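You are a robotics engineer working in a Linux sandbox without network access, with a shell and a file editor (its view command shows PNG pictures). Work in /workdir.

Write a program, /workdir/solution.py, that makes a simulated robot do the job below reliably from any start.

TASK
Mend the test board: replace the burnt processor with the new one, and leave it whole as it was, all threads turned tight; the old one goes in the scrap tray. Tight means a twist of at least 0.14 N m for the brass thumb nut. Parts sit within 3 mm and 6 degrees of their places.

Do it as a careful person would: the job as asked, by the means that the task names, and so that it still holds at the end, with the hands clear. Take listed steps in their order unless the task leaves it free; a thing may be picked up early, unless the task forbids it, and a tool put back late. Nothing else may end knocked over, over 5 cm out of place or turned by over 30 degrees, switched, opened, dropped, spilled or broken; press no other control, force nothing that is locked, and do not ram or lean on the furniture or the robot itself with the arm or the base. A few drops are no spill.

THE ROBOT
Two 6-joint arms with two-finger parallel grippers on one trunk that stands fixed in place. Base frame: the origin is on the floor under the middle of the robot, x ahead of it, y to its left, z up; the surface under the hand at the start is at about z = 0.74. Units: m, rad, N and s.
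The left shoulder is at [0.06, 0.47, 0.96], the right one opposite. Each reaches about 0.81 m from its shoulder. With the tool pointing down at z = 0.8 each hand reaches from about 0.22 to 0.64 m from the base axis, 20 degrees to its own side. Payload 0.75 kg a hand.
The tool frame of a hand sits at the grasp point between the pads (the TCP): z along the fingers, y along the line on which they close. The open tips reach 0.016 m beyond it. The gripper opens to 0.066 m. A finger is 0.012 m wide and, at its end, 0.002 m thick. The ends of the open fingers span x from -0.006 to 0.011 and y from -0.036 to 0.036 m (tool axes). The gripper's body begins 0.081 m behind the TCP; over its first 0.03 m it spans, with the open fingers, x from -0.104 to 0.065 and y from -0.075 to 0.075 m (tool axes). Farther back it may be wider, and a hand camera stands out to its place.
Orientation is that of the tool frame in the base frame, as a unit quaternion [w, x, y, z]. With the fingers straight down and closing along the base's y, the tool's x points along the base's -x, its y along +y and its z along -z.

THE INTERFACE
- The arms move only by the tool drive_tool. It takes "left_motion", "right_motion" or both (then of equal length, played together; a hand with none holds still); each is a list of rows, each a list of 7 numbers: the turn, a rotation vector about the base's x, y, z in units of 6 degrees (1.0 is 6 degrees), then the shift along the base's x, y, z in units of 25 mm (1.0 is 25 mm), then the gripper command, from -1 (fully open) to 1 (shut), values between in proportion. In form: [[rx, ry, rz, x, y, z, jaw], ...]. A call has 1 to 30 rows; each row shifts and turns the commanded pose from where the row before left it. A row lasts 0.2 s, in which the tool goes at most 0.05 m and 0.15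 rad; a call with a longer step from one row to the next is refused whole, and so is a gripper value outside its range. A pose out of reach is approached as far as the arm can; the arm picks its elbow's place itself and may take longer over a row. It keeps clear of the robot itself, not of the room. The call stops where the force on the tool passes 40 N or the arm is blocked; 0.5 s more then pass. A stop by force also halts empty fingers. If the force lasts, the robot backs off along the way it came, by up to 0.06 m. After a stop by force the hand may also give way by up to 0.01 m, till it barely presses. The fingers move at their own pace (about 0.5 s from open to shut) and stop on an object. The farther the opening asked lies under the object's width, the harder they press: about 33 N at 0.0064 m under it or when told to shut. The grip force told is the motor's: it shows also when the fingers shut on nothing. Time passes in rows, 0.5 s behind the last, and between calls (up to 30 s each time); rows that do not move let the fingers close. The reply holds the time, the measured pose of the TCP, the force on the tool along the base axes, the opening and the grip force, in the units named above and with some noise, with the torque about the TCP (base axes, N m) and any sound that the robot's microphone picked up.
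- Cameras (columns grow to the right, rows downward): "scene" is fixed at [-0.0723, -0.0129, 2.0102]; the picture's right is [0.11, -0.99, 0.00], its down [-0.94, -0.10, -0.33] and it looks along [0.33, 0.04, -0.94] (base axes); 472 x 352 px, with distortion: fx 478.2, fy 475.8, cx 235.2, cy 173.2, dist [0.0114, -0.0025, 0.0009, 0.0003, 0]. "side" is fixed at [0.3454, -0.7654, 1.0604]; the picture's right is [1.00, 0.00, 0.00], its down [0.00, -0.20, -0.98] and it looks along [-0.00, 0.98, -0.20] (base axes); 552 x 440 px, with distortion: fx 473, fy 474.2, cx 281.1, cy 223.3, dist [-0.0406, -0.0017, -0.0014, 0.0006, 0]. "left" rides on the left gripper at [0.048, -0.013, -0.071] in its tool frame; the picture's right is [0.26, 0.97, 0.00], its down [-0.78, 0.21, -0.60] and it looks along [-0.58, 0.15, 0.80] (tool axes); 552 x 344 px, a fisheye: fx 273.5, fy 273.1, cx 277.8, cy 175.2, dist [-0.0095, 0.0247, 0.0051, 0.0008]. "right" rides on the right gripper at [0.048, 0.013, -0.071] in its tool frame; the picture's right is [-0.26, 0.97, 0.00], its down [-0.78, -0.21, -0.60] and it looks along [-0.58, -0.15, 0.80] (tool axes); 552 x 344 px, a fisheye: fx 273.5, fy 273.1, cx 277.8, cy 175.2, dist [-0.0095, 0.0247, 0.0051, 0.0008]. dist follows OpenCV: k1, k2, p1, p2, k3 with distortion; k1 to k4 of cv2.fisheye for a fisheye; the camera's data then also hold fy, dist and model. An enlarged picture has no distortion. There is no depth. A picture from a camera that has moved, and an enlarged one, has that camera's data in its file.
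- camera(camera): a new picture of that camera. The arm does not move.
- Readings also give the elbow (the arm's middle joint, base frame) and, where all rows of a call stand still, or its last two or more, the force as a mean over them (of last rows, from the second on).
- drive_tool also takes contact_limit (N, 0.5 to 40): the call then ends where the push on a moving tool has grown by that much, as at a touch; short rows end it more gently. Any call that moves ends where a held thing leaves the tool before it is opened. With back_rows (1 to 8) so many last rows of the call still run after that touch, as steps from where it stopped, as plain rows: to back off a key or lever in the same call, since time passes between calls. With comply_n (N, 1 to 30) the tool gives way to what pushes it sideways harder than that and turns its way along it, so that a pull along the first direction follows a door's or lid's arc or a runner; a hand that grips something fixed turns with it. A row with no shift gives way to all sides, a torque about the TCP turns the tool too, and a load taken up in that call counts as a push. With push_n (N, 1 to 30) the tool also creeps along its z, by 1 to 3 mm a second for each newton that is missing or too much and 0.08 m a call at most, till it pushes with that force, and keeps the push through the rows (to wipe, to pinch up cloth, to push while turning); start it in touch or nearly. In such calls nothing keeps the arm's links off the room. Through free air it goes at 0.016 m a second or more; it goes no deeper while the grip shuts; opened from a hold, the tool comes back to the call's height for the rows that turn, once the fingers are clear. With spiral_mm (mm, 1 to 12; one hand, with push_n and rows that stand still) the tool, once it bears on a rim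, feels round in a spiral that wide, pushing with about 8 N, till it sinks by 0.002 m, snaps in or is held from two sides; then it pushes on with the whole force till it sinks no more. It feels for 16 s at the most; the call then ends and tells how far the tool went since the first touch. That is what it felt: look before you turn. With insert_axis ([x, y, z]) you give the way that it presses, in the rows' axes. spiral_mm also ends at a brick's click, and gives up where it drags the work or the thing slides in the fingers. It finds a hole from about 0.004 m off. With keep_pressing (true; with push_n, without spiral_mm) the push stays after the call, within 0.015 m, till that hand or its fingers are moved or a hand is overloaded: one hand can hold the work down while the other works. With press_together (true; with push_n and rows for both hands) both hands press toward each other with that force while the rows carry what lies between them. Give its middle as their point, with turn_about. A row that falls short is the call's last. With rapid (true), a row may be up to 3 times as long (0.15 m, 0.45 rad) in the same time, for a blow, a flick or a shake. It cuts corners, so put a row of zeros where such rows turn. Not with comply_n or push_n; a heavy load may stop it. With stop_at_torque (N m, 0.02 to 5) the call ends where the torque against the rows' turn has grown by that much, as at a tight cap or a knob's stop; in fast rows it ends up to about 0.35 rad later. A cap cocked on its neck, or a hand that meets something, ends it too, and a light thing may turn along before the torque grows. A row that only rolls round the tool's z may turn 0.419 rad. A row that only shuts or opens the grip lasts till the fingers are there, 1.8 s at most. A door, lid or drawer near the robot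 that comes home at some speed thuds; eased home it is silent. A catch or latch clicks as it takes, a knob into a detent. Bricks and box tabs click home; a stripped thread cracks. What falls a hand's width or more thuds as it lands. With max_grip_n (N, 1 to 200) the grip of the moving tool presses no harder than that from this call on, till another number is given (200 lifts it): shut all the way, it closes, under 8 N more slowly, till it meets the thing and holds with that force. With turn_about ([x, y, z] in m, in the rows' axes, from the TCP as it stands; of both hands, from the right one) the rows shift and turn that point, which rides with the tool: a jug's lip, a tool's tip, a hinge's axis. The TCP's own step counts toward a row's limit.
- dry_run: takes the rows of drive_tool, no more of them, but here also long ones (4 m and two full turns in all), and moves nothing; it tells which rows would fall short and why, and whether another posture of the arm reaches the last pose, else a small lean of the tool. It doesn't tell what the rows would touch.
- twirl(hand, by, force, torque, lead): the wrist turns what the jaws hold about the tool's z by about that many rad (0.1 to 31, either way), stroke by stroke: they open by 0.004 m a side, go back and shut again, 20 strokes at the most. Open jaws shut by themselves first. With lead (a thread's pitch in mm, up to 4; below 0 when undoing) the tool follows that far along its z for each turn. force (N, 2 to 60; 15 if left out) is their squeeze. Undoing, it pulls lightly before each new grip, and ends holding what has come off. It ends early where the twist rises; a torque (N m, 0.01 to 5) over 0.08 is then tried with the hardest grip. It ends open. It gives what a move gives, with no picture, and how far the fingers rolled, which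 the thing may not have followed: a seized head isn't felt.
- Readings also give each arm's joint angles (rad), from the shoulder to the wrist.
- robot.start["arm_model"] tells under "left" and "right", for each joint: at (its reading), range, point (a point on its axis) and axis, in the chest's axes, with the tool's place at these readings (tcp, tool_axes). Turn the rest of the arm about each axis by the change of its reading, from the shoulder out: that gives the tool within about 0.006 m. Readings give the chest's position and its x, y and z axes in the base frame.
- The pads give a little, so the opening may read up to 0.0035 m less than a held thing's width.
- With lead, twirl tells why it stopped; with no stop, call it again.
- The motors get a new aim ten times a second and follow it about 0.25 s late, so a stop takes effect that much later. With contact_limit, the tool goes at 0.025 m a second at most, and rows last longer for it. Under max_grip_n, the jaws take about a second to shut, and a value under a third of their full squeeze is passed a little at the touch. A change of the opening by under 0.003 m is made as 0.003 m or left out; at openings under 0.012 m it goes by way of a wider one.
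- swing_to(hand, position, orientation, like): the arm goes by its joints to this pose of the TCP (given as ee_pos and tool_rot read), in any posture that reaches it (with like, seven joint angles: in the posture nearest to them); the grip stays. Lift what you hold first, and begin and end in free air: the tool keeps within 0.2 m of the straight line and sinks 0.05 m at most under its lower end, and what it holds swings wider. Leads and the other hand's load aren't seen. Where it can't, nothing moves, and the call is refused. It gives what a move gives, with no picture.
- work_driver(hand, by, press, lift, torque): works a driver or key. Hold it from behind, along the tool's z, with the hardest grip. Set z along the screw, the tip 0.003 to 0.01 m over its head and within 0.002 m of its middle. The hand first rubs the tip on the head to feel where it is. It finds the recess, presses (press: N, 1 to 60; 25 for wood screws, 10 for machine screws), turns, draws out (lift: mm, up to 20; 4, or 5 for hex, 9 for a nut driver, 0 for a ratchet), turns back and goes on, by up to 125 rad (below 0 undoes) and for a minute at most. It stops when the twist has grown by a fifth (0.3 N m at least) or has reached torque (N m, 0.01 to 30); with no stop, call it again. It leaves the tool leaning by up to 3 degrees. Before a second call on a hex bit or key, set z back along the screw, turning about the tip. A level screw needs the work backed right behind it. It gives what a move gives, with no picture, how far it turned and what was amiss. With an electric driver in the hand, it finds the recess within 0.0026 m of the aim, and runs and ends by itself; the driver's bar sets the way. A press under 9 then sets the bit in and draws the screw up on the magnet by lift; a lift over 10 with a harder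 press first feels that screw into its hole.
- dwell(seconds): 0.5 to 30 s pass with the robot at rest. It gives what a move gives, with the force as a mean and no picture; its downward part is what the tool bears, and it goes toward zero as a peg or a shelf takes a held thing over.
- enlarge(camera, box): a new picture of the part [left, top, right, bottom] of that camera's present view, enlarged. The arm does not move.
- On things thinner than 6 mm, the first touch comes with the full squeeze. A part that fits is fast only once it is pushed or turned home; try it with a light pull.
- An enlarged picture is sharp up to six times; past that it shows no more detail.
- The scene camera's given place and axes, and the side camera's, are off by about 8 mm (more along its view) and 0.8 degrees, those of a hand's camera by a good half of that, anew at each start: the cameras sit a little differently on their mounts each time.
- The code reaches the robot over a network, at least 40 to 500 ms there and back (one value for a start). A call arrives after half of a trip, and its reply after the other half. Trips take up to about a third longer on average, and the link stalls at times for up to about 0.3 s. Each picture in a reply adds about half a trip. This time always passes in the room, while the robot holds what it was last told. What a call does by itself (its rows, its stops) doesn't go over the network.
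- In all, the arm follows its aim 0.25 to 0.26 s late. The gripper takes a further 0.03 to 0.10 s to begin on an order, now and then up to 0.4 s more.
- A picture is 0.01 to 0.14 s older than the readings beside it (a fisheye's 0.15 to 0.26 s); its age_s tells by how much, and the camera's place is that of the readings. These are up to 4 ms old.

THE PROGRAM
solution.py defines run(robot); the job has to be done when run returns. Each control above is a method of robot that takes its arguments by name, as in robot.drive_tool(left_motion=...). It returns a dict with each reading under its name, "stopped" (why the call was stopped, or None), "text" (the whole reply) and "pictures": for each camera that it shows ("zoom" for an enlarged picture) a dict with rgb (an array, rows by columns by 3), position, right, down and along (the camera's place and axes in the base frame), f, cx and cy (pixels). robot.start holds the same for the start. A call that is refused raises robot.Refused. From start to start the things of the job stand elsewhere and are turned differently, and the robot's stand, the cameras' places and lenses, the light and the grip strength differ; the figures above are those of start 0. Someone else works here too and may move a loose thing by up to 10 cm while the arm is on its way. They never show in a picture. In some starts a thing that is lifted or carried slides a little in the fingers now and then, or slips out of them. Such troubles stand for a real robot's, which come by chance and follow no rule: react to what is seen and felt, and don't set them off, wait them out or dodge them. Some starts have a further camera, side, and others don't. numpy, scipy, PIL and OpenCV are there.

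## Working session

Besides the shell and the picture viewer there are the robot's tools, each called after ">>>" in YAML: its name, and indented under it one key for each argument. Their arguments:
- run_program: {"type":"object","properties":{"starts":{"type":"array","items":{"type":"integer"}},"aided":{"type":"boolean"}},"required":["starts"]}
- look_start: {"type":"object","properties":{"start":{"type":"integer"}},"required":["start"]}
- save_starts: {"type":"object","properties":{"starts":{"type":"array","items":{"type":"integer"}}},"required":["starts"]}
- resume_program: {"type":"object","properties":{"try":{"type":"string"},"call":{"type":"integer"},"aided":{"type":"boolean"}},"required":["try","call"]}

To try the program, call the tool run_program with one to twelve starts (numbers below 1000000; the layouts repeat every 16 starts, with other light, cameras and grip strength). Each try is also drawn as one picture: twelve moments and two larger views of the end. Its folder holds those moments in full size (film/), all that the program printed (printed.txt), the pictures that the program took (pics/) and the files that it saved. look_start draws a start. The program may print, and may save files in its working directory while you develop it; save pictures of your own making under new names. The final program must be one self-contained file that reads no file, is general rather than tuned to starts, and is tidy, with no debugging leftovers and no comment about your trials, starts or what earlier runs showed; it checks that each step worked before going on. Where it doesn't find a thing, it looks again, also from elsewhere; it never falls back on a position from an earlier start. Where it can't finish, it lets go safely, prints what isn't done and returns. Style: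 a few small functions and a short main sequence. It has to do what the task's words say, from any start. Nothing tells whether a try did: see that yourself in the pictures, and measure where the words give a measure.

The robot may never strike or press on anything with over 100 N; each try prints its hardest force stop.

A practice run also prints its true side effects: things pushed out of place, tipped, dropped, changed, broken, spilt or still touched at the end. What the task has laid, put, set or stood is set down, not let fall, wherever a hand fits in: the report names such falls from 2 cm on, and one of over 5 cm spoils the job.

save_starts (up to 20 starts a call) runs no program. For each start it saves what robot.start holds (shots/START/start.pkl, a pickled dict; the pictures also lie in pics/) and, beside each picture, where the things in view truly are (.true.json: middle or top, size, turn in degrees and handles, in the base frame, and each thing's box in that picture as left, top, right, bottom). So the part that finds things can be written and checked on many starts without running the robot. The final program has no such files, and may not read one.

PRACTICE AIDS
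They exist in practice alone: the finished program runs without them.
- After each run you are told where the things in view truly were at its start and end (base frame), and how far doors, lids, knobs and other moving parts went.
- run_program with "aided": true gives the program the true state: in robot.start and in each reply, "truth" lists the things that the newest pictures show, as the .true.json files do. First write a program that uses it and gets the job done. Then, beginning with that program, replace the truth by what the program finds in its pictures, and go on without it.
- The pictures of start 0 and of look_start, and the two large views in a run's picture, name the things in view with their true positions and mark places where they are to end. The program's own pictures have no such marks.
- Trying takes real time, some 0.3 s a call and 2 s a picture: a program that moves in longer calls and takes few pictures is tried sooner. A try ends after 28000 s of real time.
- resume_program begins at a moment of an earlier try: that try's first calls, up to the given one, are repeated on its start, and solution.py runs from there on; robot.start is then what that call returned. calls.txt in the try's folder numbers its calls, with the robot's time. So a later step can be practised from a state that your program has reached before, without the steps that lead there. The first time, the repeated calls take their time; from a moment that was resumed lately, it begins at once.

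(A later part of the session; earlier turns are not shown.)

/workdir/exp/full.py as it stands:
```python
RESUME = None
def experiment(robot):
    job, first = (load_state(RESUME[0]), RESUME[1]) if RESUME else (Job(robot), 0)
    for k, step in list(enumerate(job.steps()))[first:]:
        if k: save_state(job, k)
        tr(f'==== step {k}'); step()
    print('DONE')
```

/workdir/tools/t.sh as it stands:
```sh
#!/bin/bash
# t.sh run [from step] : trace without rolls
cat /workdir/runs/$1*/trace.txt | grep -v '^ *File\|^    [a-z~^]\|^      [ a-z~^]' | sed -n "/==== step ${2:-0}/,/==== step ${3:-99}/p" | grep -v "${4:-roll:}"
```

```bash
cd /workdir && tools/t.sh 027 | grep -v 'lifts: False\|close_on' | cut -c1-170
```

```text
   0 ==== step 0
  10 find: new processor [-141.1 -103.4    0. ] y4.1 t0.0 T:(-145,-104,13 y4 t0)
  11 find: scrap tray [  25.5 -200.5    0. ] y-90.0 t0.0 T:(25,-200,0 y0 t0)
  12 free_place: finned block [  0.5 193.5   0. ] y-0.0 t0.0
  12 ==== step 1
  13 free_place: left nut [-119.5  139.5    0. ] y-0.0 t0.0
  28 calibrate: left [-0.   0.  -0.2 -0.1 -2.3  3.4] [-11.4  -5.   -0.9   0.1   0.1   0. ]
  34 fit: left nut [-0.1 59.8 38.4] y-0.5 t0.4 d[ 0.4 -0.5  0.4] m0.87 T:(0,60,38 y0 t0) (0,-60,38 y0 t0)
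  39 fit: left nut [-0.1 59.4 39.1] y-0.3 t0.3 d[-0.  -0.4  0.6] m0.89 T:(0,60,38 y0 t0) (0,-60,38 y0 t0)
  44 lower: l [-0.5 59.6 64. ] y157.5 t0.4 F[ 1.8 -0.6  2.9] w36.1 g0.0 off [-0.4  0.5 -1. ]
 119 lifts: True l [ 0.8 58.3 76.1] y129.8 t0.4 F[ 2.9 -3.  -6.6] w20.1 g33.5
 121 fit: left nut [-0.4 59.7 62.8] y0.2 t1.7 d[-0.9 -0.3  0.2] m0.94 T:(0,60,62 y148 t1) (0,-60,38 y0 t0)
 121 check_hold: [-1.6  0.  27.5] tilt [1.4 0.2]
 124 locate: FAILED
 125 fit: left nut [-118.8  138.7   63.5] y0.1 t1.0 d[-0.1 -0.2 -0.2] m0.99 T:(-119,140,63 y148 t1) (0,-60,38 y0 t0)
 125 check_hold: [-1.6  0.2 27.6] tilt [ 0.7 -0.3]
 127 fit: left nut [-119.8  140.     6.2] y0.0 t0.4 d[-0.1 -0.1 -0. ] m0.99 T:(-119,141,6 y148 t0) (0,-60,38 y0 t0)
 127 check_hold: [-1.5  0.3 27.7] tilt [ 0.5 -0.6]
 128 lower: l [-118.7  139.2   27.7] y129.8 t0.6 F[-6.7  5.5 17.6] w20.1 g33.0 off [-0.   0.7  0.1]
 131 ==== step 2
 136 free_place: right nut [-158.5  132.     0. ] y-0.0 t0.0
 141 fit: right nut [  0.1 -60.5  38.2] y0.3 t0.2 d[ 0.3 -0.7  0.2] m0.97 T:(-118,140,0 y148 t0) (0,-60,38 y0 t0)
 146 fit: right nut [  0.3 -60.7  38.7] y0.5 t0.1 d[ 0.2 -0.2  0.5] m0.97 T:(-118,140,0 y148 t0) (0,-60,38 y0 t0)
 149 lower: l [ -0.1 -61.   63.6] y148.1 t0.3 F[ 0.9 -0.8  3.2] w36.1 g0.1 off [-0.1 -0.1 -1.1]
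 226 lifts: True l [ -0.2 -60.2  74.4] y120.6 t0.1 F[ 5.2 -4.9 -5.6] w20.1 g33.3
 228 fit: right nut [ -0.6 -60.1  60.6] y0.3 t0.2 d[ 0.1 -0.7 -1. ] m0.99 T:(-118,140,0 y148 t0) (0,-60,60 y166 t0)
 228 check_hold: [ 0.5  0.1 27.2] tilt [ 0.1 -0.1]
 231 locate: FAILED
 232 fit: right nut [-157.7  132.2   63.6] y0.0 t0.5 d[ 0.1 -0.1  0. ] m1.00 T:(-118,140,0 y148 t0) (-156,134,63 y166 t1)
 232 check_hold: [ 0.6  0.1 27.2] tilt [-0.2 -0.1]
 234 fit: right nut [-157.5  131.7    7.2] y-0.1 t0.3 d[ 0. -0. -0.] m1.00 T:(-118,140,0 y148 t0) (-156,134,7 y166 t1)
 234 check_hold: [ 0.6  0.1 27.2] tilt [-0.3 -0.1]
 235 lower: l [-157.8  132.2   27.3] y120.2 t0.3 F[-3.3  5.1 20.3] w20.1 g32.8 off [ 0.9 -0.2  0.1]
 238 ==== step 3
 243 free_place: finned block [  0.5 193.5   0. ] y-0.0 t0.0
 248 fit: finned block [ 0.1 -0.4 23.2] y0.4 t0.7 d[ 0.1 -0.4  0.2] m0.99 T:(0,0,23 y0 t0)
 253 fit: finned block [-0.  -0.4 23.4] y0.4 t0.8 d[-0.1  0.   0.2] m0.95 T:(0,0,23 y0 t0)
 259 lower: l [-0.9 -2.4 53.4] y-89.8 t0.3 F[ 0.4 -0.9  3.6] w66.1 g0.1 off [-0.9  0.5 -2. ]
 262 fit: finned block [-1.   0.8 49.1] y0.1 t0.9 d[-0.4  0.2 -0.2] m0.91 T:(-1,1,50 y0 t0)
 262 check_hold: [ 2.3  0.2 30. ] tilt [ 0.9 -0.4]
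 266 fit: finned block [  1.2 193.9  50. ] y-0.2 t0.2 d[-0.  -0.2  0. ] m0.88 T:(2,194,50 y0 t1)
 266 check_hold: [ 2.1  0.1 29.9] tilt [ 1.  -0.4]
 268 fit: finned block [ -1.3 194.6   4.4] y-0.2 t0.5 d[-0.1  0.2  0.1] m0.94 T:(-1,195,4 y0 t1)
 268 check_hold: [ 2.3  0.1 29.9] tilt [ 0.8 -0.3]
 269 lower: l [  0.3 190.4  29.7] y-90.1 t0.8 F[-5.8  3.7 14.5] w57.4 g32.6 off [-0.3 -0.3 -0.2]
 272 ==== step 4
 276 find: scrap tray [  25.5 -200.5    0. ] y-90.0 t0.0 T:(25,-200,0 y0 t0)
 278 find: burnt processor [7.3 2.2 0. ] y0.8 t0.0 T:(0,0,19 y0 t0)
 279 free_place: burnt processor [-152.5  -25.5    0. ] y-0.0 t0.0
 284 fit: burnt processor [-0.5  0.4 21.5] y0.4 t0.2 d[-5.6 -1.2 21.5] m0.92 T:(0,0,19 y0 t0)
 289 fit: burnt processor [-0.7  0.1 21.1] y0.3 t0.2 d[-0.2 -0.3 -0.4] m0.87 T:(0,0,19 y0 t0)
 299 lower: l [ 1.7  0.2 35.5] y0.3 t0.4 F[-10.   10.2   5.2] w42.9 g0.1 off [-0.6  0.1 -1.6]
 301    !! [drive_tool] stopped in row 3 (left hand): the held thing left the tool; the commanded pose is now the 
 301    xx check_hold: the burnt processor slipped from the fingers
 301 Traceback (most recent call last):
<run_path>.Trouble: the burnt processor slipped from the fingers
```

```bash
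cd /workdir && wc -l src/*.py exp/full.py tools/* && cat src/a_base.py src/b_view.py
```

```text
  110 src/a_base.py
  223 src/b_view.py
  276 src/c_arm.py
  149 src/d_parts.py
  195 src/e_hand.py
  158 src/f_job.py
   84 src/z_dev.py
    7 exp/full.py
   41 tools/ba.py
    6 tools/build.sh
   44 tools/cam.py
   37 tools/devlib.py
   14 tools/fits.py
   39 tools/gauge.py
   23 tools/kin.py
   32 tools/loc.py
   16 tools/mont.py
   18 tools/plot.py
   19 tools/poses.py
    3 tools/t.sh
 1494 total
"""Replace the burnt processor of the test board.

All places are given in the board's frame: the origin lies under the middle of the socket,
x runs from the memory slots to the ports, y along the clamp bar, and z is the base's height.
The hand cameras track the print on the circuit board, which tells where the hands truly are.
"""
from copy import copy

import cv2
import numpy as np
from numpy.linalg import inv, norm
from scipy.ndimage import map_coordinates
from scipy.optimize import least_squares
from scipy.spatial.transform import Rotation

MM = 0.001
DEG = np.pi / 180
TABLE = 0.740
PCB = 0.754
PCB_SIDE = 0.170
TIP = 0.016
OPEN = 0.066
STROKE = 2.9


class Trouble(Exception):
    """A step that did not work."""


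# ---------------------------------------------------------------- geometry

def frame(place=(0, 0, 0), turn=(0, 0, 0)):
    pose = np.eye(4)
    pose[:3, :3] = cv2.Rodrigues(np.array(turn, float))[0]
    pose[:3, 3] = place
    return pose


def frame_of_axes(place, axes):
    return frame(place, Rotation.from_matrix(np.transpose(axes)).as_rotvec())


def upright(x, y, z, yaw=0.0):
    return frame((x, y, z), (0, 0, yaw))


def downward(x, y, z, yaw=0.0):
    """The tool with its fingers straight down; at yaw 0 they close along y."""
    return upright(x, y, z, yaw) @ np.diag([-1.0, 1, -1, 1])


def nudged(pose, shift=(0, 0, 0), turn=(0, 0, 0)):
    """The pose shifted, and turned about its own origin, along the fixed axes."""
    moved = frame(turn=turn) @ pose
    moved[:3, 3] = pose[:3, 3] + shift
    return moved


def raised(pose, height):
    return nudged(pose, (0, 0, height))


def at_height(pose, height):
    return raised(pose, height - pose[2, 3])


def apart(one, other):
    """How far two poses lie apart, seen from above."""
    return norm(one[:2, 3] - other[:2, 3])


def tilt_of(pose):
    return np.arcsin(min(norm(pose[:2, 2]), 1))


def gap(goal, pose):
    """The turn and the shift that lead from pose to goal."""
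    turn = Rotation.from_matrix(goal[:3, :3] @ pose[:3, :3].T).as_rotvec()
    return np.r_[turn, goal[:3, 3] - pose[:3, 3]]


def carry(pose, points):
    return np.asarray(points) @ pose[:3, :3].T + pose[:3, 3]


def yaw_of(pose):
    return np.arctan2(-pose[0, 1], pose[1, 1])


def wrapped(angle, period=2 * np.pi):
    return (angle + period / 2) % period - period / 2


def cuboid(length, width, low, high):
    return np.array([[x * length / 2, y * width / 2, z]
                     for z in (high, low) for x, y in ((1, 1), (-1, 1), (-1, -1), (1, -1))])


def cylinder(radius, low, high):
    angles = np.arange(24) * 15 * DEG
    return np.array([[radius * np.cos(a), radius * np.sin(a), z] for z in (high, low) for a in angles])


def finger(width, side, length=0.02):
    """The corners of the end of a finger in the tool frame."""
    tip = np.array([[x, y, 16] for x in (-1.5, 8.5) for y in (0, 1.6)]) * MM
    back = np.array([[x, y, -4] for x in (-8.5, 12.4) for y in (1.9, 10.6)]) * MM
    return (np.r_[tip, tip + (back - tip) * length / 0.02] + (0, width / 2, 0)) * (1, side, 1)


# ---------------------------------------------------------------- pictures

class View:
    """A picture with its lens and its camera's pose."""

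    def __init__(self, picture):
        self.rgb = picture["rgb"].astype(np.float32)
        self.focus = np.array([picture["f"], picture.get("fy", picture["f"])])
        self.centre = np.array([picture["cx"], picture["cy"]])
        self.model = picture.get("model")
        self.dist = picture.get("dist")
        self.pose = frame_of_axes(picture["position"], [picture[a] for a in ("right", "down", "along")])

    def project(self, points, pose=None):
        pose = self.pose if pose is None else pose
        local = (np.asarray(points) - pose[:3, 3]) @ pose[:3, :3]
        k = self.dist
        if self.model == "fisheye":
            radius = norm(local[..., :2], axis=-1, keepdims=True) + 1e-12
            angle = np.arctan2(radius, local[..., 2:])
            flat = local[..., :2] / radius * angle * np.polyval([k[3], k[2], k[1], k[0], 1], angle ** 2)
        else:
            flat = local[..., :2] / np.maximum(local[..., 2:], 1e-4)
            if self.model:
                flat = flat * np.polyval([k[1], k[0], 1], (flat ** 2).sum(-1, keepdims=True))
        return flat * self.focus + self.centre

    def scaled(self, factor):
        view = copy(self)
        view.rgb = cv2.resize(self.rgb, None, fx=factor, fy=factor, interpolation=cv2.INTER_AREA)
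        view.focus, view.centre = self.focus * factor, (self.centre + 0.5) * factor - 0.5
        return view

    def box_round(self, points):
        pixels = self.project(points)
        size = self.rgb.shape[1::-1]
        low = np.clip(pixels.min(0), 0, np.subtract(size, 40))
        return [int(v) for v in (*low, *np.clip(pixels.max(0), low + 40, size))]

    def flatten(self, grid, image=None):
        """The picture as it would lie on a grid of places; black where it shows nothing."""
        pixels = np.clip(self.project(grid), -9, 9999).astype(np.float32)
        return cv2.remap(self.rgb if image is None else image, pixels, None, cv2.INTER_CUBIC)


def grid(pose, half, step):
    """Square-spaced places on the xy plane of a pose; rows run along x."""
    along = np.arange(-round(half / step), round(half / step) + 1) * step
    return carry(pose, np.stack(np.broadcast_arrays(along[:, None], along[None, :], 0.0), -1))


def blurred(image, sigma):
    return cv2.GaussianBlur(image.astype(np.float32), (0, 0), sigma)


def redness(rgb):
    return rgb[..., 0] - (rgb[..., 1] + rgb[..., 2]) / 2


def is_red(rgb):
    red, green, blue = np.moveaxis(rgb + 4, -1, 0)
    return (red > 1.25 * green) & (red > 1.15 * blue) & (green < 1.35 * blue)


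def blobs(mask, places, bridge=1):
    """The smallest rectangles round the patches of a mask: (pose, length, width, fill)."""
    step = norm(places[1, 0] - places[0, 0])
    mask = cv2.morphologyEx(mask.astype(np.uint8), cv2.MORPH_CLOSE, np.ones((bridge, bridge)))
    found = []
    for contour in cv2.findContours(mask, cv2.RETR_EXTERNAL, cv2.CHAIN_APPROX_SIMPLE)[0]:
        corners = places[contour[:, 0, 1], contour[:, 0, 0]]
        (x, y), sides, angle = cv2.minAreaRect(corners[:, :2].astype(np.float32))
        if min(sides) > 2 * step:
            yaw = wrapped((angle + 90 * (sides[1] > sides[0])) * DEG, np.pi)
            fill = cv2.contourArea(contour) * step ** 2 / np.prod(sides)
            found.append((upright(x, y, corners[0, 2], yaw), max(sides) + step, min(sides) + step, fill))
    return found


def trace(score, corners, reach):
    """Points on the hull of corners, with the nearby places where the score falls most steeply."""
    hull = cv2.convexHull(corners.astype(np.float32), returnPoints=False)[:, 0]
    first, second = hull, np.roll(hull, -1)
    lengths = norm(corners[second] - corners[first], axis=1)
    spots = np.linspace(0, lengths.sum(), 200, endpoint=False) + 0.5
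    edge = np.minimum(np.searchsorted(np.cumsum(lengths), spots), len(hull) - 1)
    share = (1 - (np.cumsum(lengths)[edge] - spots) / lengths[edge])[:, None]
    mix = np.eye(len(corners))[first[edge]] * (1 - share) + np.eye(len(corners))[second[edge]] * share
    normals = (corners[second] - corners[first])[edge, ::-1] * (1, -1) / lengths[edge, None]
    steps = np.arange(-reach - 1, reach + 1.1, 0.5)
    probes = (mix @ corners)[:, None] + steps[None, :, None] * normals[:, None]
    profile = map_coordinates(score, [probes[..., 1], probes[..., 0]], order=1, cval=np.nan)
    fall = np.nan_to_num(profile[:, :-2] - profile[:, 2:])
    best = (fall * (1 - 0.5 * (steps[1:-1] / (reach + 1)) ** 2))[:, 1:-1].argmax(1) + 1
    before, peak, after = (fall[np.arange(len(best)), best + d] for d in (-1, 0, 1))
    offset = steps[best + 1] + np.clip((after - before) / (4 * (2 * peak - before - after) + 1e-6), -0.5, 0.5)
    seen = np.isfinite(profile[:, len(steps) // 2])
    sharp = seen & (peak > max(1.0, 0.2 * np.percentile(peak[seen], 70) if seen.any() else 0))
    return mix[sharp], normals[sharp], ((mix @ corners) * normals).sum(1)[sharp] + offset[sharp], seen.sum()


def fit_outlines(scores, shapes, spread, reaches):
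    """Fit convex outlines to the edges of score pictures.

    shapes(x) gives the corners in each picture; spread is how far x may lie from zero.
    Returns x and the share of the visible outline that lies on an edge.
    """
    x = np.zeros(len(spread))

    def misses(x):
        return np.concatenate([((mix @ corners) * normals).sum(1) - found
                               for corners, (mix, normals, found, _) in zip(shapes(x * spread), traces)])

    for reach in reaches:
        traces = [trace(score, corners, reach) for score, corners in zip(scores, shapes(x * spread))]
        soft = max(reach / 4, 0.7)
        x = least_squares(lambda x: np.r_[softened(misses(x), soft), 3 * soft * x], x, max_nfev=12).x
    return x * spread, (abs(misses(x)) < 1.5).sum() / max(sum(t[3] for t in traces), 60)


def softened(misses, scale):
    """Residuals whose squares grow only slowly beyond scale."""
    return np.sign(misses) * scale * np.sqrt(np.log1p((misses / scale) ** 2))


# ---------------------------------------------------------------- the board as a landmark

MAP_STEP = 0.4 * MM
MAP = grid(upright(0, 0, PCB), 0.12, MAP_STEP)
PATCH = 16


def print_of(flat):
    """The fine print of the circuit board in a flattened picture, and where it is seen."""
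    seen = cv2.morphologyEx(is_red(blurred(flat, 2.5)).astype(np.uint8), cv2.MORPH_CLOSE, np.ones((7, 7)))
    seen = cv2.erode(seen, np.ones((5, 5)))
    light = np.log(np.maximum(flat[..., 1] + 0.3 * flat[..., 0], 0) + 10)
    return np.clip(blurred(light, 1.0) - blurred(light, 3), -0.15, 0.15) * seen, seen


def match_print(view, known, reach):
    """Places on the board, and the pixels at which the view shows them."""
    fine, seen = print_of(view.flatten(MAP))
    known = np.pad(known, reach)
    pairs = []
    for row in range(PATCH, len(fine) - PATCH, PATCH):
        for col in range(PATCH, len(fine) - PATCH, PATCH):
            patch = np.s_[row - PATCH:row + PATCH + 1, col - PATCH:col + PATCH + 1]
            if seen[patch].mean() < 0.7:
                continue
            around = known[row - PATCH:row + PATCH + 1 + 2 * reach, col - PATCH:col + PATCH + 1 + 2 * reach]
            likeness = cv2.matchTemplate(around, fine[patch], cv2.TM_CCOEFF_NORMED)
            _, top, _, (j, i) = cv2.minMaxLoc(likeness)
            if top > 0.35 and 0 < min(i, j) and max(i, j) < 2 * reach:
                sides = np.array([likeness[i - 1:i + 2:2, j], likeness[i, j - 1:j + 2:2]])
                peak = (i, j) + (sides[:, 1] - sides[:, 0]) / (4 * top - 2 * sides.sum(1) + 1e-9)
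                pairs.append([row, col, *(peak - reach + (row, col))])
    if len(pairs) < 12:
        return None
    pairs = np.array(pairs)
    agree = cv2.findHomography(pairs[:, :2], pairs[:, 2:], cv2.RANSAC, 1 + reach / 60, maxIters=8000)[1]
    if agree is None or agree.sum() < 12:
        return None
    shown, true = (MAP[0, 0] + np.c_[p, np.zeros(len(p))] * MAP_STEP
                   for p in np.hsplit(pairs[agree[:, 0] > 0], 2))
    return true, view.project(shown)


class Bench:
    """The fixed camera, tied to the board, and the map of the board's print."""

    def __init__(self, robot):
        self.robot = robot
        self.base = self.shift = np.eye(4)

    def map_board(self):
        self.shift = np.eye(4)
        self.overview = self.look()
        self.base = self.shift = inv(self.outline_board())
        self.align()
        quarters = [self.zoom(carry(upright(x, y, PCB), cuboid(0.1, 0.1, 0, 0)))
                    for x in (-0.042, 0.042) for y in (-0.042, 0.042)]
        prints, seen = zip(*(print_of(view.flatten(MAP)) for view in quarters))
        self.known = (sum(prints) / np.maximum(sum(seen), 1)).astype(np.float32)

    def look(self):
        view = View(self.robot.camera(camera="scene")["pictures"]["scene"])
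        view.pose = self.shift @ view.pose
        return view

    def zoom(self, points):
        view = View(self.robot.enlarge(camera="scene", box=self.overview.box_round(points))["pictures"]["zoom"])
        view.pose = self.shift @ view.pose
        return view

    def outline_board(self):
        places = grid(upright(0.45, 0, PCB), 0.6, 2.5 * MM)
        reds = blobs(is_red(self.overview.flatten(places)), places, bridge=7)
        squares = [(abs(length - PCB_SIDE) + abs(width - PCB_SIDE) + 0.03 * (1 - fill), pose)
                   for pose, length, width, fill in reds]
        miss, pose = min(squares, key=lambda s: s[0], default=(1, None))
        if miss > 0.04:
            raise Trouble("the test board is not in sight")
        return upright(pose[0, 3], pose[1, 3], 0, wrapped(yaw_of(pose), np.pi / 2))

    def align(self):
        """Correct the camera's pose so that the circuit board's outline fits."""
        self.overview.pose = self.shift @ self.overview.pose
        slab = cuboid(PCB_SIDE, PCB_SIDE, -1.6 * MM, 0)
        view = self.zoom(carry(upright(0, 0, PCB), slab * 1.12))

        def lying(x):
            return frame(x[:3] + (0, 0, PCB), x[3:])

        x, match = fit_outlines([blurred(redness(view.rgb), 0.8)], lambda x: [view.project(carry(lying(x), slab))],
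                                np.array([0.01, 0.01, 0.02, 0.01, 0.01, 0.05]), (10, 5, 3, 2))
        if match < 0.6:
            raise Trouble("the outline of the test board is hidden")
        correction = upright(0, 0, PCB) @ inv(lying(x))
        self.shift = correction @ self.shift
        self.overview.pose = correction @ self.overview.pose
```

```bash
cd /workdir && cat src/c_arm.py src/d_parts.py
```

```text
# ---------------------------------------------------------------- the arms

JOINTS = [0, 1, 3, 4, 5, 6]
STRAIGHT_ELBOW = 0.196


class Arm:
    """One arm: its joints' readings, their errors, and moves that allow for friction."""

    def __init__(self, robot, side, bench):
        self.robot, self.side, self.bench = robot, side, bench
        model, chest = robot.start["arm_model"][side], np.array(robot.start["chest position"])
        self.zero = np.array(model["at"])[JOINTS]
        self.points = np.array(model["point"])[JOINTS] + chest
        self.axes = np.array([a / norm(a) for a in np.array(model["axis"])[JOINTS]])
        self.limits = np.array(model["range"])[JOINTS] + np.outer([5, 1, 5, 5, 5, 6], (0.01, -0.01))
        self.limits[2, 0] = STRAIGHT_ELBOW + 0.2
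        self.home = frame_of_axes(model["tcp"] + chest, model["tool_axes"])
        self.lens = View(robot.start["pictures"][side])
        self.mount = inv(self.home) @ self.lens.pose
        self.error = np.zeros(15)
        self.doubt = np.diag(np.r_[np.array([1.2, 1.2, 1.5, 2.5, 2.5, 4]) * DEG, np.array([20, 20, 4]) * MM,
                                   np.array([1.5, 1, 0.01]) * MM, np.array([0.5, 0.5, 0.01]) * DEG] ** 2)
        self.aim = None
        self.bias = np.zeros((2, 6))
        self.opening = OPEN
        self.read(robot.start)
        self.last_seen = self.joints
        self.ready = False

    def read(self, reply):
        self.reply = reply
        self.width = reply[self.side + "_grip_width"]
        turn = Rotation.from_quat(np.roll(reply[self.side + "_tool_rot"], -1)).as_rotvec()
        self.joints = self.descend_on(frame(reply[self.side + "_ee_pos"], turn),
                                      np.array(reply[self.side + "_joint angles"])[JOINTS])[0]

    def chain(self, joints):
        """The tool's pose in the base frame, and how it turns and shifts with each joint."""
        pose, axes, points = np.eye(4), [], []
        for axis, point, angle in zip(self.axes, self.points, joints - self.zero):
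            axes.append(pose[:3, :3] @ axis)
            points.append(carry(pose, point))
            link = frame(turn=axis * angle)
            link[:3, 3] = point - link[:3, :3] @ point
            pose = pose @ link
        pose = pose @ self.home
        return pose, np.c_[axes, np.cross(axes, pose[:3, 3] - points)].T

    def pose(self, joints=None, error=None):
        """Where the tool truly is, in the board's frame."""
        joints = self.joints if joints is None else joints
        error = self.error if error is None else error
        flange = self.bench.base @ self.chain(joints + error[:6])[0]
        return nudged(flange, error[6:9]) @ frame(error[9:12], error[12:])

    def descend_on(self, goal, joints):
        """Joint angles that bring the chain to a pose in the base frame, and the miss that is left."""
        for _ in range(25):
            pose, jacobian = self.chain(joints)
            miss = gap(goal, pose)
            if norm(miss) < 2e-6:
                break
            step = np.linalg.solve(jacobian.T @ jacobian + 1e-5 * np.eye(6), jacobian.T @ miss)
            joints = joints + step / max(1, abs(step[:5]).max() / 0.4)
            joints[2] = max(joints[2], STRAIGHT_ELBOW + 0.05)
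        return joints, norm(miss)

    def exact(self, goal):
        """The readings at which the tool truly has this pose, or None if it is out of reach."""
        goal = inv(self.bench.base) @ nudged(goal @ inv(frame(self.error[9:12], self.error[12:])), -self.error[6:9])
        offset = goal[:2, 3] - self.points[0, :2]
        heading = np.arctan2(offset[1], offset[0]) * self.axes[0, 2]
        joints, miss = self.descend_on(goal, np.array([heading, 0.5, 1.4, 0, 1.3, 0]))
        joints -= self.error[:6]
        joints[5] = np.clip(wrapped(joints[5]), *self.limits[5])
        inside = (joints >= self.limits[:, 0]).all() and (joints <= self.limits[:, 1]).all()
        return joints if inside and miss < 1e-4 else None

    def distance(self, places):
        return norm((places - carry(self.bench.base, self.points[0]))[..., :2], axis=-1)

    def outward(self, pose):
        away = pose[:3, 3] - carry(self.bench.base, self.points[0])
        return away * (1, 1, 0) / norm(away[:2])

    def leaning(self, goal, lean, depth=TIP):
        """The goal, leaning outward about the point that lies so deep beyond the TCP."""
        pivot = frame((0, 0, depth))
        return nudged(goal @ pivot, turn=np.cross(self.outward(goal), (0, 0, lean))) @ inv(pivot)

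    def lean_for(self, goal, depth=TIP):
        """The least lean with which the goal is within reach."""
        least, most = 0.0, 45 * DEG
        if self.exact(goal) is not None:
            return 0.0
        if self.exact(self.leaning(goal, most, depth)) is None:
            return np.inf
        for _ in range(8):
            lean = (least + most) / 2
            least, most = (lean, most) if self.exact(self.leaning(goal, lean, depth)) is None else (least, lean)
        return most

    def reaching(self, goal, depth=TIP):
        lean = self.lean_for(goal, depth)
        if lean == np.inf:
            raise Trouble(f"the {self.side} arm does not reach its goal")
        return self.leaning(goal, lean, depth)

    def solve(self, goal):
        return self.exact(self.reaching(goal))

    def lead(self, joints, way=0):
        """The command at which the joints come to rest at these angles, when they arrive going this way."""
        reach = norm(self.chain(joints)[0][:2, 3] - self.points[0, :2])
        back, forth = self.bias + 1e-3 * np.array([[-2.2, -72 * reach, -13, -2.2, -3.8, -3],
                                                   [2.2, -8 * reach, 0, 2.2, 3.8, 3]])
        return joints + (back + forth) / 2 + way * (forth - back) / 2

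    def swing(self, joints):
        """Go by the joints; unlike the rows, this names the command outright."""
        self.aim = self.lead(joints)
        pose = self.chain(self.aim)[0]
        self.read(self.robot.swing_to(hand=self.side, position=pose[:3, 3].tolist(),
                                      orientation=np.roll(Rotation.from_matrix(pose[:3, :3]).as_quat(), 1).tolist(),
                                      like=np.insert(joints, 2, 0).tolist()))

    def drive(self, aims, **options):
        """Send joint commands as rows; tells whether they ran to their end."""
        jaw = float(np.clip(1 - 2 * self.opening / OPEN, -1, 1))
        poses = [self.chain(aim)[0] for aim in (self.aim, *aims)]
        steps = [gap(after, before) / np.repeat([6 * DEG, 0.025], 3) for before, after in zip(poses, poses[1:])]
        rows = []
        for step, before, after in zip(steps, (self.aim, *aims), aims):
            count = int(max(norm(step[:3]) / (1.4 if (after - before)[:5].any() else 3.8), norm(step[3:]) / 1.9)) + 1
            rows += [[*(step / count).tolist(), jaw]] * count
        for first in range(0, len(rows), 30):
            self.read(self.robot.drive_tool(**{self.side + "_motion": rows[first:first + 30]}, **options))
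            if self.reply["stopped"]:
                self.aim = self.joints
                return False
        self.aim = aims[-1]
        return True

    def play(self, path, **options):
        """Drive through joint waypoints, each joint aimed past its point by what its friction holds back."""
        at, way, aims = self.joints, np.zeros(6), []
        for joints in path:
            moving = abs(joints - at) > 0.0006
            way, at = np.where(moving, np.sign(joints - at), way), np.where(moving, joints, at)
            aims.append(self.lead(joints, way))
        return self.drive(aims, **options)

    def move(self, goal, stride=0.02, **options):
        """Go to a pose along a straight line."""
        start, end = self.pose(), self.solve(goal)
        shift = goal[:3, 3] - start[:3, 3]
        count = int(max(norm(shift) / stride, abs(end - self.joints).max() / min(5 * stride, 0.1)) + 1)
        path = []
        for share in np.arange(1, count) / count:
            between = self.pose(self.joints + share * (end - self.joints))
            between[:3, 3] = start[:3, 3] + share * shift
            path.append(self.solve(between))
        return self.play(path + [end], **options)

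    def travel(self, goal, stride=0.03):
        """A long move; its rows let the command drift, so it is named anew at the end."""
        arrived = self.move(goal, stride)
        self.swing(self.joints)
        return arrived

    def grip(self, opening, **options):
        self.opening = opening
        return self.drive([self.aim], **options)

    def roll(self, angle, step=0.35, **options):
        """Turn the last joint alone to this angle."""
        count = int(abs(angle - self.aim[5]) / step) + 1
        return self.drive(np.linspace(self.aim, np.r_[self.aim[:5], angle], count + 1)[1:], **options)

    def relax(self):
        self.drive([np.r_[self.lead(self.joints)[:3], self.aim[3:]]])

    def trim(self, goal, across=0.6 * MM, up=1.0 * MM):
        """Take up what friction has left of a move, the last bit with the wrist alone."""
        end = self.solve(goal)
        for _ in range(4):
            miss = gap(self.pose(end), self.pose())
            if abs(miss[5]) < up and norm(miss[3:5]) < 2 * MM and norm(miss[:3]) < 1.2 * DEG:
                break
            change = end - self.joints
            self.play([end])
            self.bias += 0.6 * np.clip(end - self.joints, -0.008, 0.008) * [change < -0.002, change > 0.002]
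        self.relax()
        for _ in range(8):
            miss = gap(self.pose(end), self.pose())
            if norm(miss[3:5]) < across:
                return True
            wrist = self.chain(self.joints)[1][2:5, 3:]
            self.drive([self.aim + np.r_[0, 0, 0, np.linalg.solve(wrist, miss[2:5] * (0.5, 0.9, 0.9))]])
        return False

    def snap(self, box=None):
        """A picture from the hand, whole or enlarged, placed by the arm's present error."""
        if box is None:
            view = View(self.robot.camera(camera=self.side)["pictures"][self.side])
        else:
            view = View(self.robot.enlarge(camera=self.side, box=box)["pictures"]["zoom"])
        view.pose = self.pose() @ self.mount
        return view

    def box_round(self, points):
        self.lens.pose = self.pose() @ self.mount
        return self.lens.box_round(points)

    def locate(self):
        """Correct the arm's error by the board's print; tells whether the print was seen."""
        box = self.box_round(carry(upright(0, 0, PCB), cuboid(0.19, 0.19, 0, 0)))
        view = self.snap(box if max(box[2] - box[0], box[3] - box[1]) < 260 else None)
        travel = np.minimum(abs(self.joints - self.last_seen), 1.0)
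        drift = 0.001 + 0.006 * travel[:5].max() + 0.005 * travel
        self.doubt += np.diag(np.r_[drift, [0.2 * MM] * 3, np.zeros(6)] ** 2)
        self.last_seen = self.joints
        weight, start = np.linalg.cholesky(inv(self.doubt)).T, self.error
        pixel = view.focus[0] / self.lens.focus[0]
        for reach in (90 if self.doubt[6, 6] > 2e-4 else 30, 8, 3):
            pairs = match_print(view, self.bench.known, reach)
            if pairs is None:
                self.error = start
                return False
            fit = least_squares(lambda error: np.r_[
                softened((view.project(pairs[0], self.pose(error=error) @ self.mount) - pairs[1]).ravel() / pixel, 0.5) / 0.6,
                weight @ (error - start)], self.error, x_scale=0.01)
            self.error = fit.x
            view.pose = self.pose() @ self.mount
        self.doubt = inv(fit.jac.T @ fit.jac)
        return True

    def find_fingers(self):
        """Learn how the camera sits on the hand from the fingertips' outline at two openings."""
        shots = []
        for opening in (0.02, 0.055):
            self.grip(opening)
            view = self.snap([150, 40, 400, 240])
            shots += [(view, finger(self.width, side)) for side in (-1, 1)]
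        scores = [-blurred(view.rgb.max(-1), 1.0) for view, _ in shots]

        def shapes(x):
            return [view.project(corners, frame(x[:3], x[3:]) @ self.mount) for view, corners in shots]

        x, match = fit_outlines(scores, shapes, np.r_[[5 * MM] * 3, [0.15 * DEG] * 3], (45, 30, 20, 12, 6, 3, 2))
        if match > 0.45:
            self.mount = frame(x[:3], x[3:]) @ self.mount
        return match > 0.45

    def resting_place(self):
        return self.bench.base @ downward(0.3, 0.52 if self.side == "left" else -0.52, 1.02)

    def calibrate(self):
        """Tie the camera to the fingers, and the joints' readings to the board."""
        shoulder = carry(self.bench.base, self.points[0])[:2]
        facing = np.arctan2(-shoulder[1], -shoulder[0])

        def look_from(distance, height, turn):
            x, y = shoulder * max(distance / norm(shoulder), 1 - 0.56 / norm(shoulder))
            self.travel(downward(x, y, height, facing + turn))
            return True

        if not any(look_from(distance, 0.88, 0) and self.find_fingers() for distance in (0.22, 0.17, 0.27)):
            raise Trouble(f"the {self.side} camera does not see its fingers")
        self.opening = OPEN
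        if not any([look_from(0.035, 0.91, turn) and self.locate() for turn in (0, -1.5, 1.5)]):
            raise Trouble(f"the {self.side} camera does not see the board")
        self.ready = True


# ---------------------------------------------------------------- the parts

def log_colours(rgb):
    return 100 * np.moveaxis(np.log(np.maximum(rgb, 0) + 10), -1, 0)


def greenness(rgb):
    red, green, blue = log_colours(rgb)
    return green - np.maximum(red, blue)


def yellowness(rgb):
    red, green, blue = log_colours(rgb)
    return np.minimum(red, green) - blue


def lightness(rgb):
    return log_colours(rgb).mean(0)


class Part:
    """A loose thing. Its frame lies in the middle of its underside; pose is where it was last seen."""

    def __init__(self, name, pose):
        self.name, self.pose = name, pose

    def patches(self, view, places, tint, level, size):
        """The poses of the patches of a colour that have about this size."""
        mask = blurred(tint(view.flatten(places + (0, 0, self.middle))), 1.0) > level
        return [raised(pose, -self.middle) for pose, length, width, fill in blobs(mask, places + (0, 0, self.middle), 5)
                if abs(length - size[0]) < size[2] and abs(width - size[1]) < size[2] and fill > 0.6]

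    def fit(self, view, pose, shift, turn, hidden=()):
        """The pose near this one at which the part's edges fit the picture, and how well they do."""
        view = view.scaled(norm(pose[:3, 3] - view.pose[:3, 3]) / view.focus[0] / self.grain)
        score = blurred(self.tint(view.rgb), 1.0)
        for corners in hidden:
            hull = cv2.convexHull(np.clip(view.project(corners), -3000, 3000).astype(np.int32))
            cv2.fillConvexPoly(score, hull, np.nan)
            cv2.polylines(score, [hull], True, np.nan, 6)
        x, match = fit_outlines([score] * len(self.faces),
                                lambda x: [view.project(carry(pose @ frame(x[:3], x[3:]), face)) for face in self.faces],
                                np.r_[shift, turn], self.reaches)
        return pose @ frame(x[:3], x[3:]), match


class Nut(Part):
    faces = [cylinder(10.75 * MM, 21 * MM, 21 * MM)[:24], cylinder(10.75 * MM, 8 * MM, 21 * MM)]
    foot = cylinder(5.5 * MM, 0, 0)
    middle, top, radius = 15 * MM, 21 * MM, 11 * MM
    grain, reaches = 0.25 * MM, (12, 7, 4, 2)
    grips = [downward(0, 0, 26 * MM, quarter * np.pi / 2) for quarter in range(4)]
    outline = np.array([[0.0, 0.0]])
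    width, opening, squeeze, sink = 20.5 * MM, 36 * MM, 200, 0

    def tint(self, rgb):
        return rgb[..., :2].min(-1) - rgb[..., 2]

    def sight(self, view, places):
        return [upright(*pose[:3, 3]) for pose in self.patches(view, places, yellowness, 45, (0.025, 0.022, 0.007))]


class Tray(Part):
    faces = [cuboid(0.110, 0.085, 0, 22 * MM)]
    middle, top, radius = 14 * MM, 22 * MM, 70 * MM
    grain, reaches = 0.8 * MM, (12, 7, 4, 2)
    tint = staticmethod(yellowness)

    def sight(self, view, places):
        return self.patches(view, places, yellowness, 45, (0.113, 0.088, 0.014))


class Chip(Part):
    """At yaw 0 its gold corner lies toward -x, +y, as it does in the socket."""
    faces = [np.array([[x, y, z] for z in (0, 1.3) for x, y in
                       ((18.75, 18.75), (-9.7, 18.75), (-18.75, 9.7), (-18.75, -18.75), (18.75, -18.75))]) * MM]
    foot = cuboid(37.5 * MM, 37.5 * MM, 0, 0)
    middle, top, radius = 1 * MM, 4 * MM, 27 * MM
    grain, reaches = 0.18 * MM, (18, 10, 5, 2)
    grips = [downward(0, 0, TIP, yaw) @ frame((-3 * MM, 0, 0)) for yaw in (0, np.pi)]
    outline = foot[:4, :2] * 0.7
    width, opening, squeeze, sink = 37 * MM, 42.5 * MM, 18, 1.5 * MM
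    tint = staticmethod(greenness)

    def __init__(self, name, pose, burnt):
        super().__init__(name, pose)
        self.burnt = burnt

    def sight(self, view, places):
        stripe = np.array([[-15 + d, 15 + d, 1.3] for d in np.linspace(-3, 3, 9)]) * MM
        found = []
        for pose in self.patches(view, places, greenness, 14, (0.038, 0.037, 0.007)):
            lid = np.median(view.flatten(grid(raised(pose, self.top), 12 * MM, MM)), axis=(0, 1))
            if (lid[0] > 1.35 * lid[2]) == self.burnt:
                turns = [pose @ upright(0, 0, 0, quarter * np.pi / 2) for quarter in range(4)]
                found.append(max(turns, key=lambda turned: np.percentile(yellowness(
                    view.flatten(grid(turned @ upright(-0.015, 0.015, MM), 4 * MM, MM / 2))), 90)))
        return found


class Block(Part):
    """At yaw 0 its fins and the slot for the bar run along y."""
    faces = [cuboid(1.3 * MM, 58 * MM, 34 * MM, 34 * MM)[:4] + (side * (7.7 + 3.44 * fin) * MM, 0, 0)
             for side in (-1, 1) for fin in range(7)]
    foot = cuboid(58 * MM, 58 * MM, 0, 0)
    middle, top, radius = 34 * MM, 34 * MM, 41 * MM
    grain, reaches = 0.22 * MM, (5, 3, 2)
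    grips = [downward(0, 0, 32 * MM, yaw) @ frame((-2.5 * MM, 0, 0)) for yaw in (-np.pi / 2, np.pi / 2)]
    outline = np.r_[foot[:4, :2], [[0, 0.06], [0, -0.06], [0, 0]]]
    width, opening, squeeze, sink = 57.4 * MM, OPEN, 200, 0
    tint = staticmethod(lightness)

    def sight(self, view, places):
        """Match the stripes of the fins' tops, at every yaw."""
        step = norm(places[1, 0] - places[0, 0])
        light = lightness(view.flatten(places + (0, 0, self.top)))
        ridges = np.clip(blurred(light, 0.3 * MM / step) - blurred(light, 1.4 * MM / step), -15, 15)
        best = (0.3, None)
        for yaw in yaw_of(self.pose) + np.arange(-90, 90, 1.5) * DEG:
            x, y, _ = np.moveaxis(abs(carry(upright(0, 0, 0, -yaw), grid(np.eye(4), 42 * MM, step))), -1, 0) / MM
            stripes = (np.cos((x - 7.7) * 2 * np.pi / 3.44) * (x > 5) * (x < 31) * (y < 29)).astype(np.float32)
            _, top, _, (col, row) = cv2.minMaxLoc(cv2.matchTemplate(ridges, stripes, cv2.TM_CCOEFF_NORMED))
            if top > best[0]:
                best = (top, upright(*places[row + len(x) // 2, col + len(x) // 2], yaw))
        return [] if best[1] is None else [best[1]]


class Bar(Part):
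    faces = [cuboid(13 * MM, 136 * MM, 0, 9 * MM)]
    middle, top, radius = 5 * MM, 9 * MM, 69 * MM
    grain, reaches = 0.35 * MM, (12, 7, 4, 2)

    def tint(self, rgb):
        return -log_colours(rgb).max(0)


def free_room(view, places):
    """For each place, how far it lies inside the bare mat round the board."""
    step = norm(places[1, 0] - places[0, 0])
    flat = view.flatten(places)
    colours = np.array([blurred(colour, 1.0) for colour in log_colours(flat)])
    steep = np.hypot(*np.gradient(colours, axis=(1, 2))).max(0) > 3.5
    _, labels = cv2.connectedComponents((~steep & flat.any(-1)).astype(np.uint8), connectivity=4)
    beside = labels[abs(abs(places[..., :2]).max(-1) - 0.115) < 0.008]
    mat = cv2.morphologyEx((labels == np.bincount(beside[beside > 0]).argmax()).astype(np.uint8),
                           cv2.MORPH_CLOSE, np.ones((3, 3)))
    return cv2.distanceTransform(np.pad(mat, 1), cv2.DIST_L2, 5)[1:-1, 1:-1] * step
```

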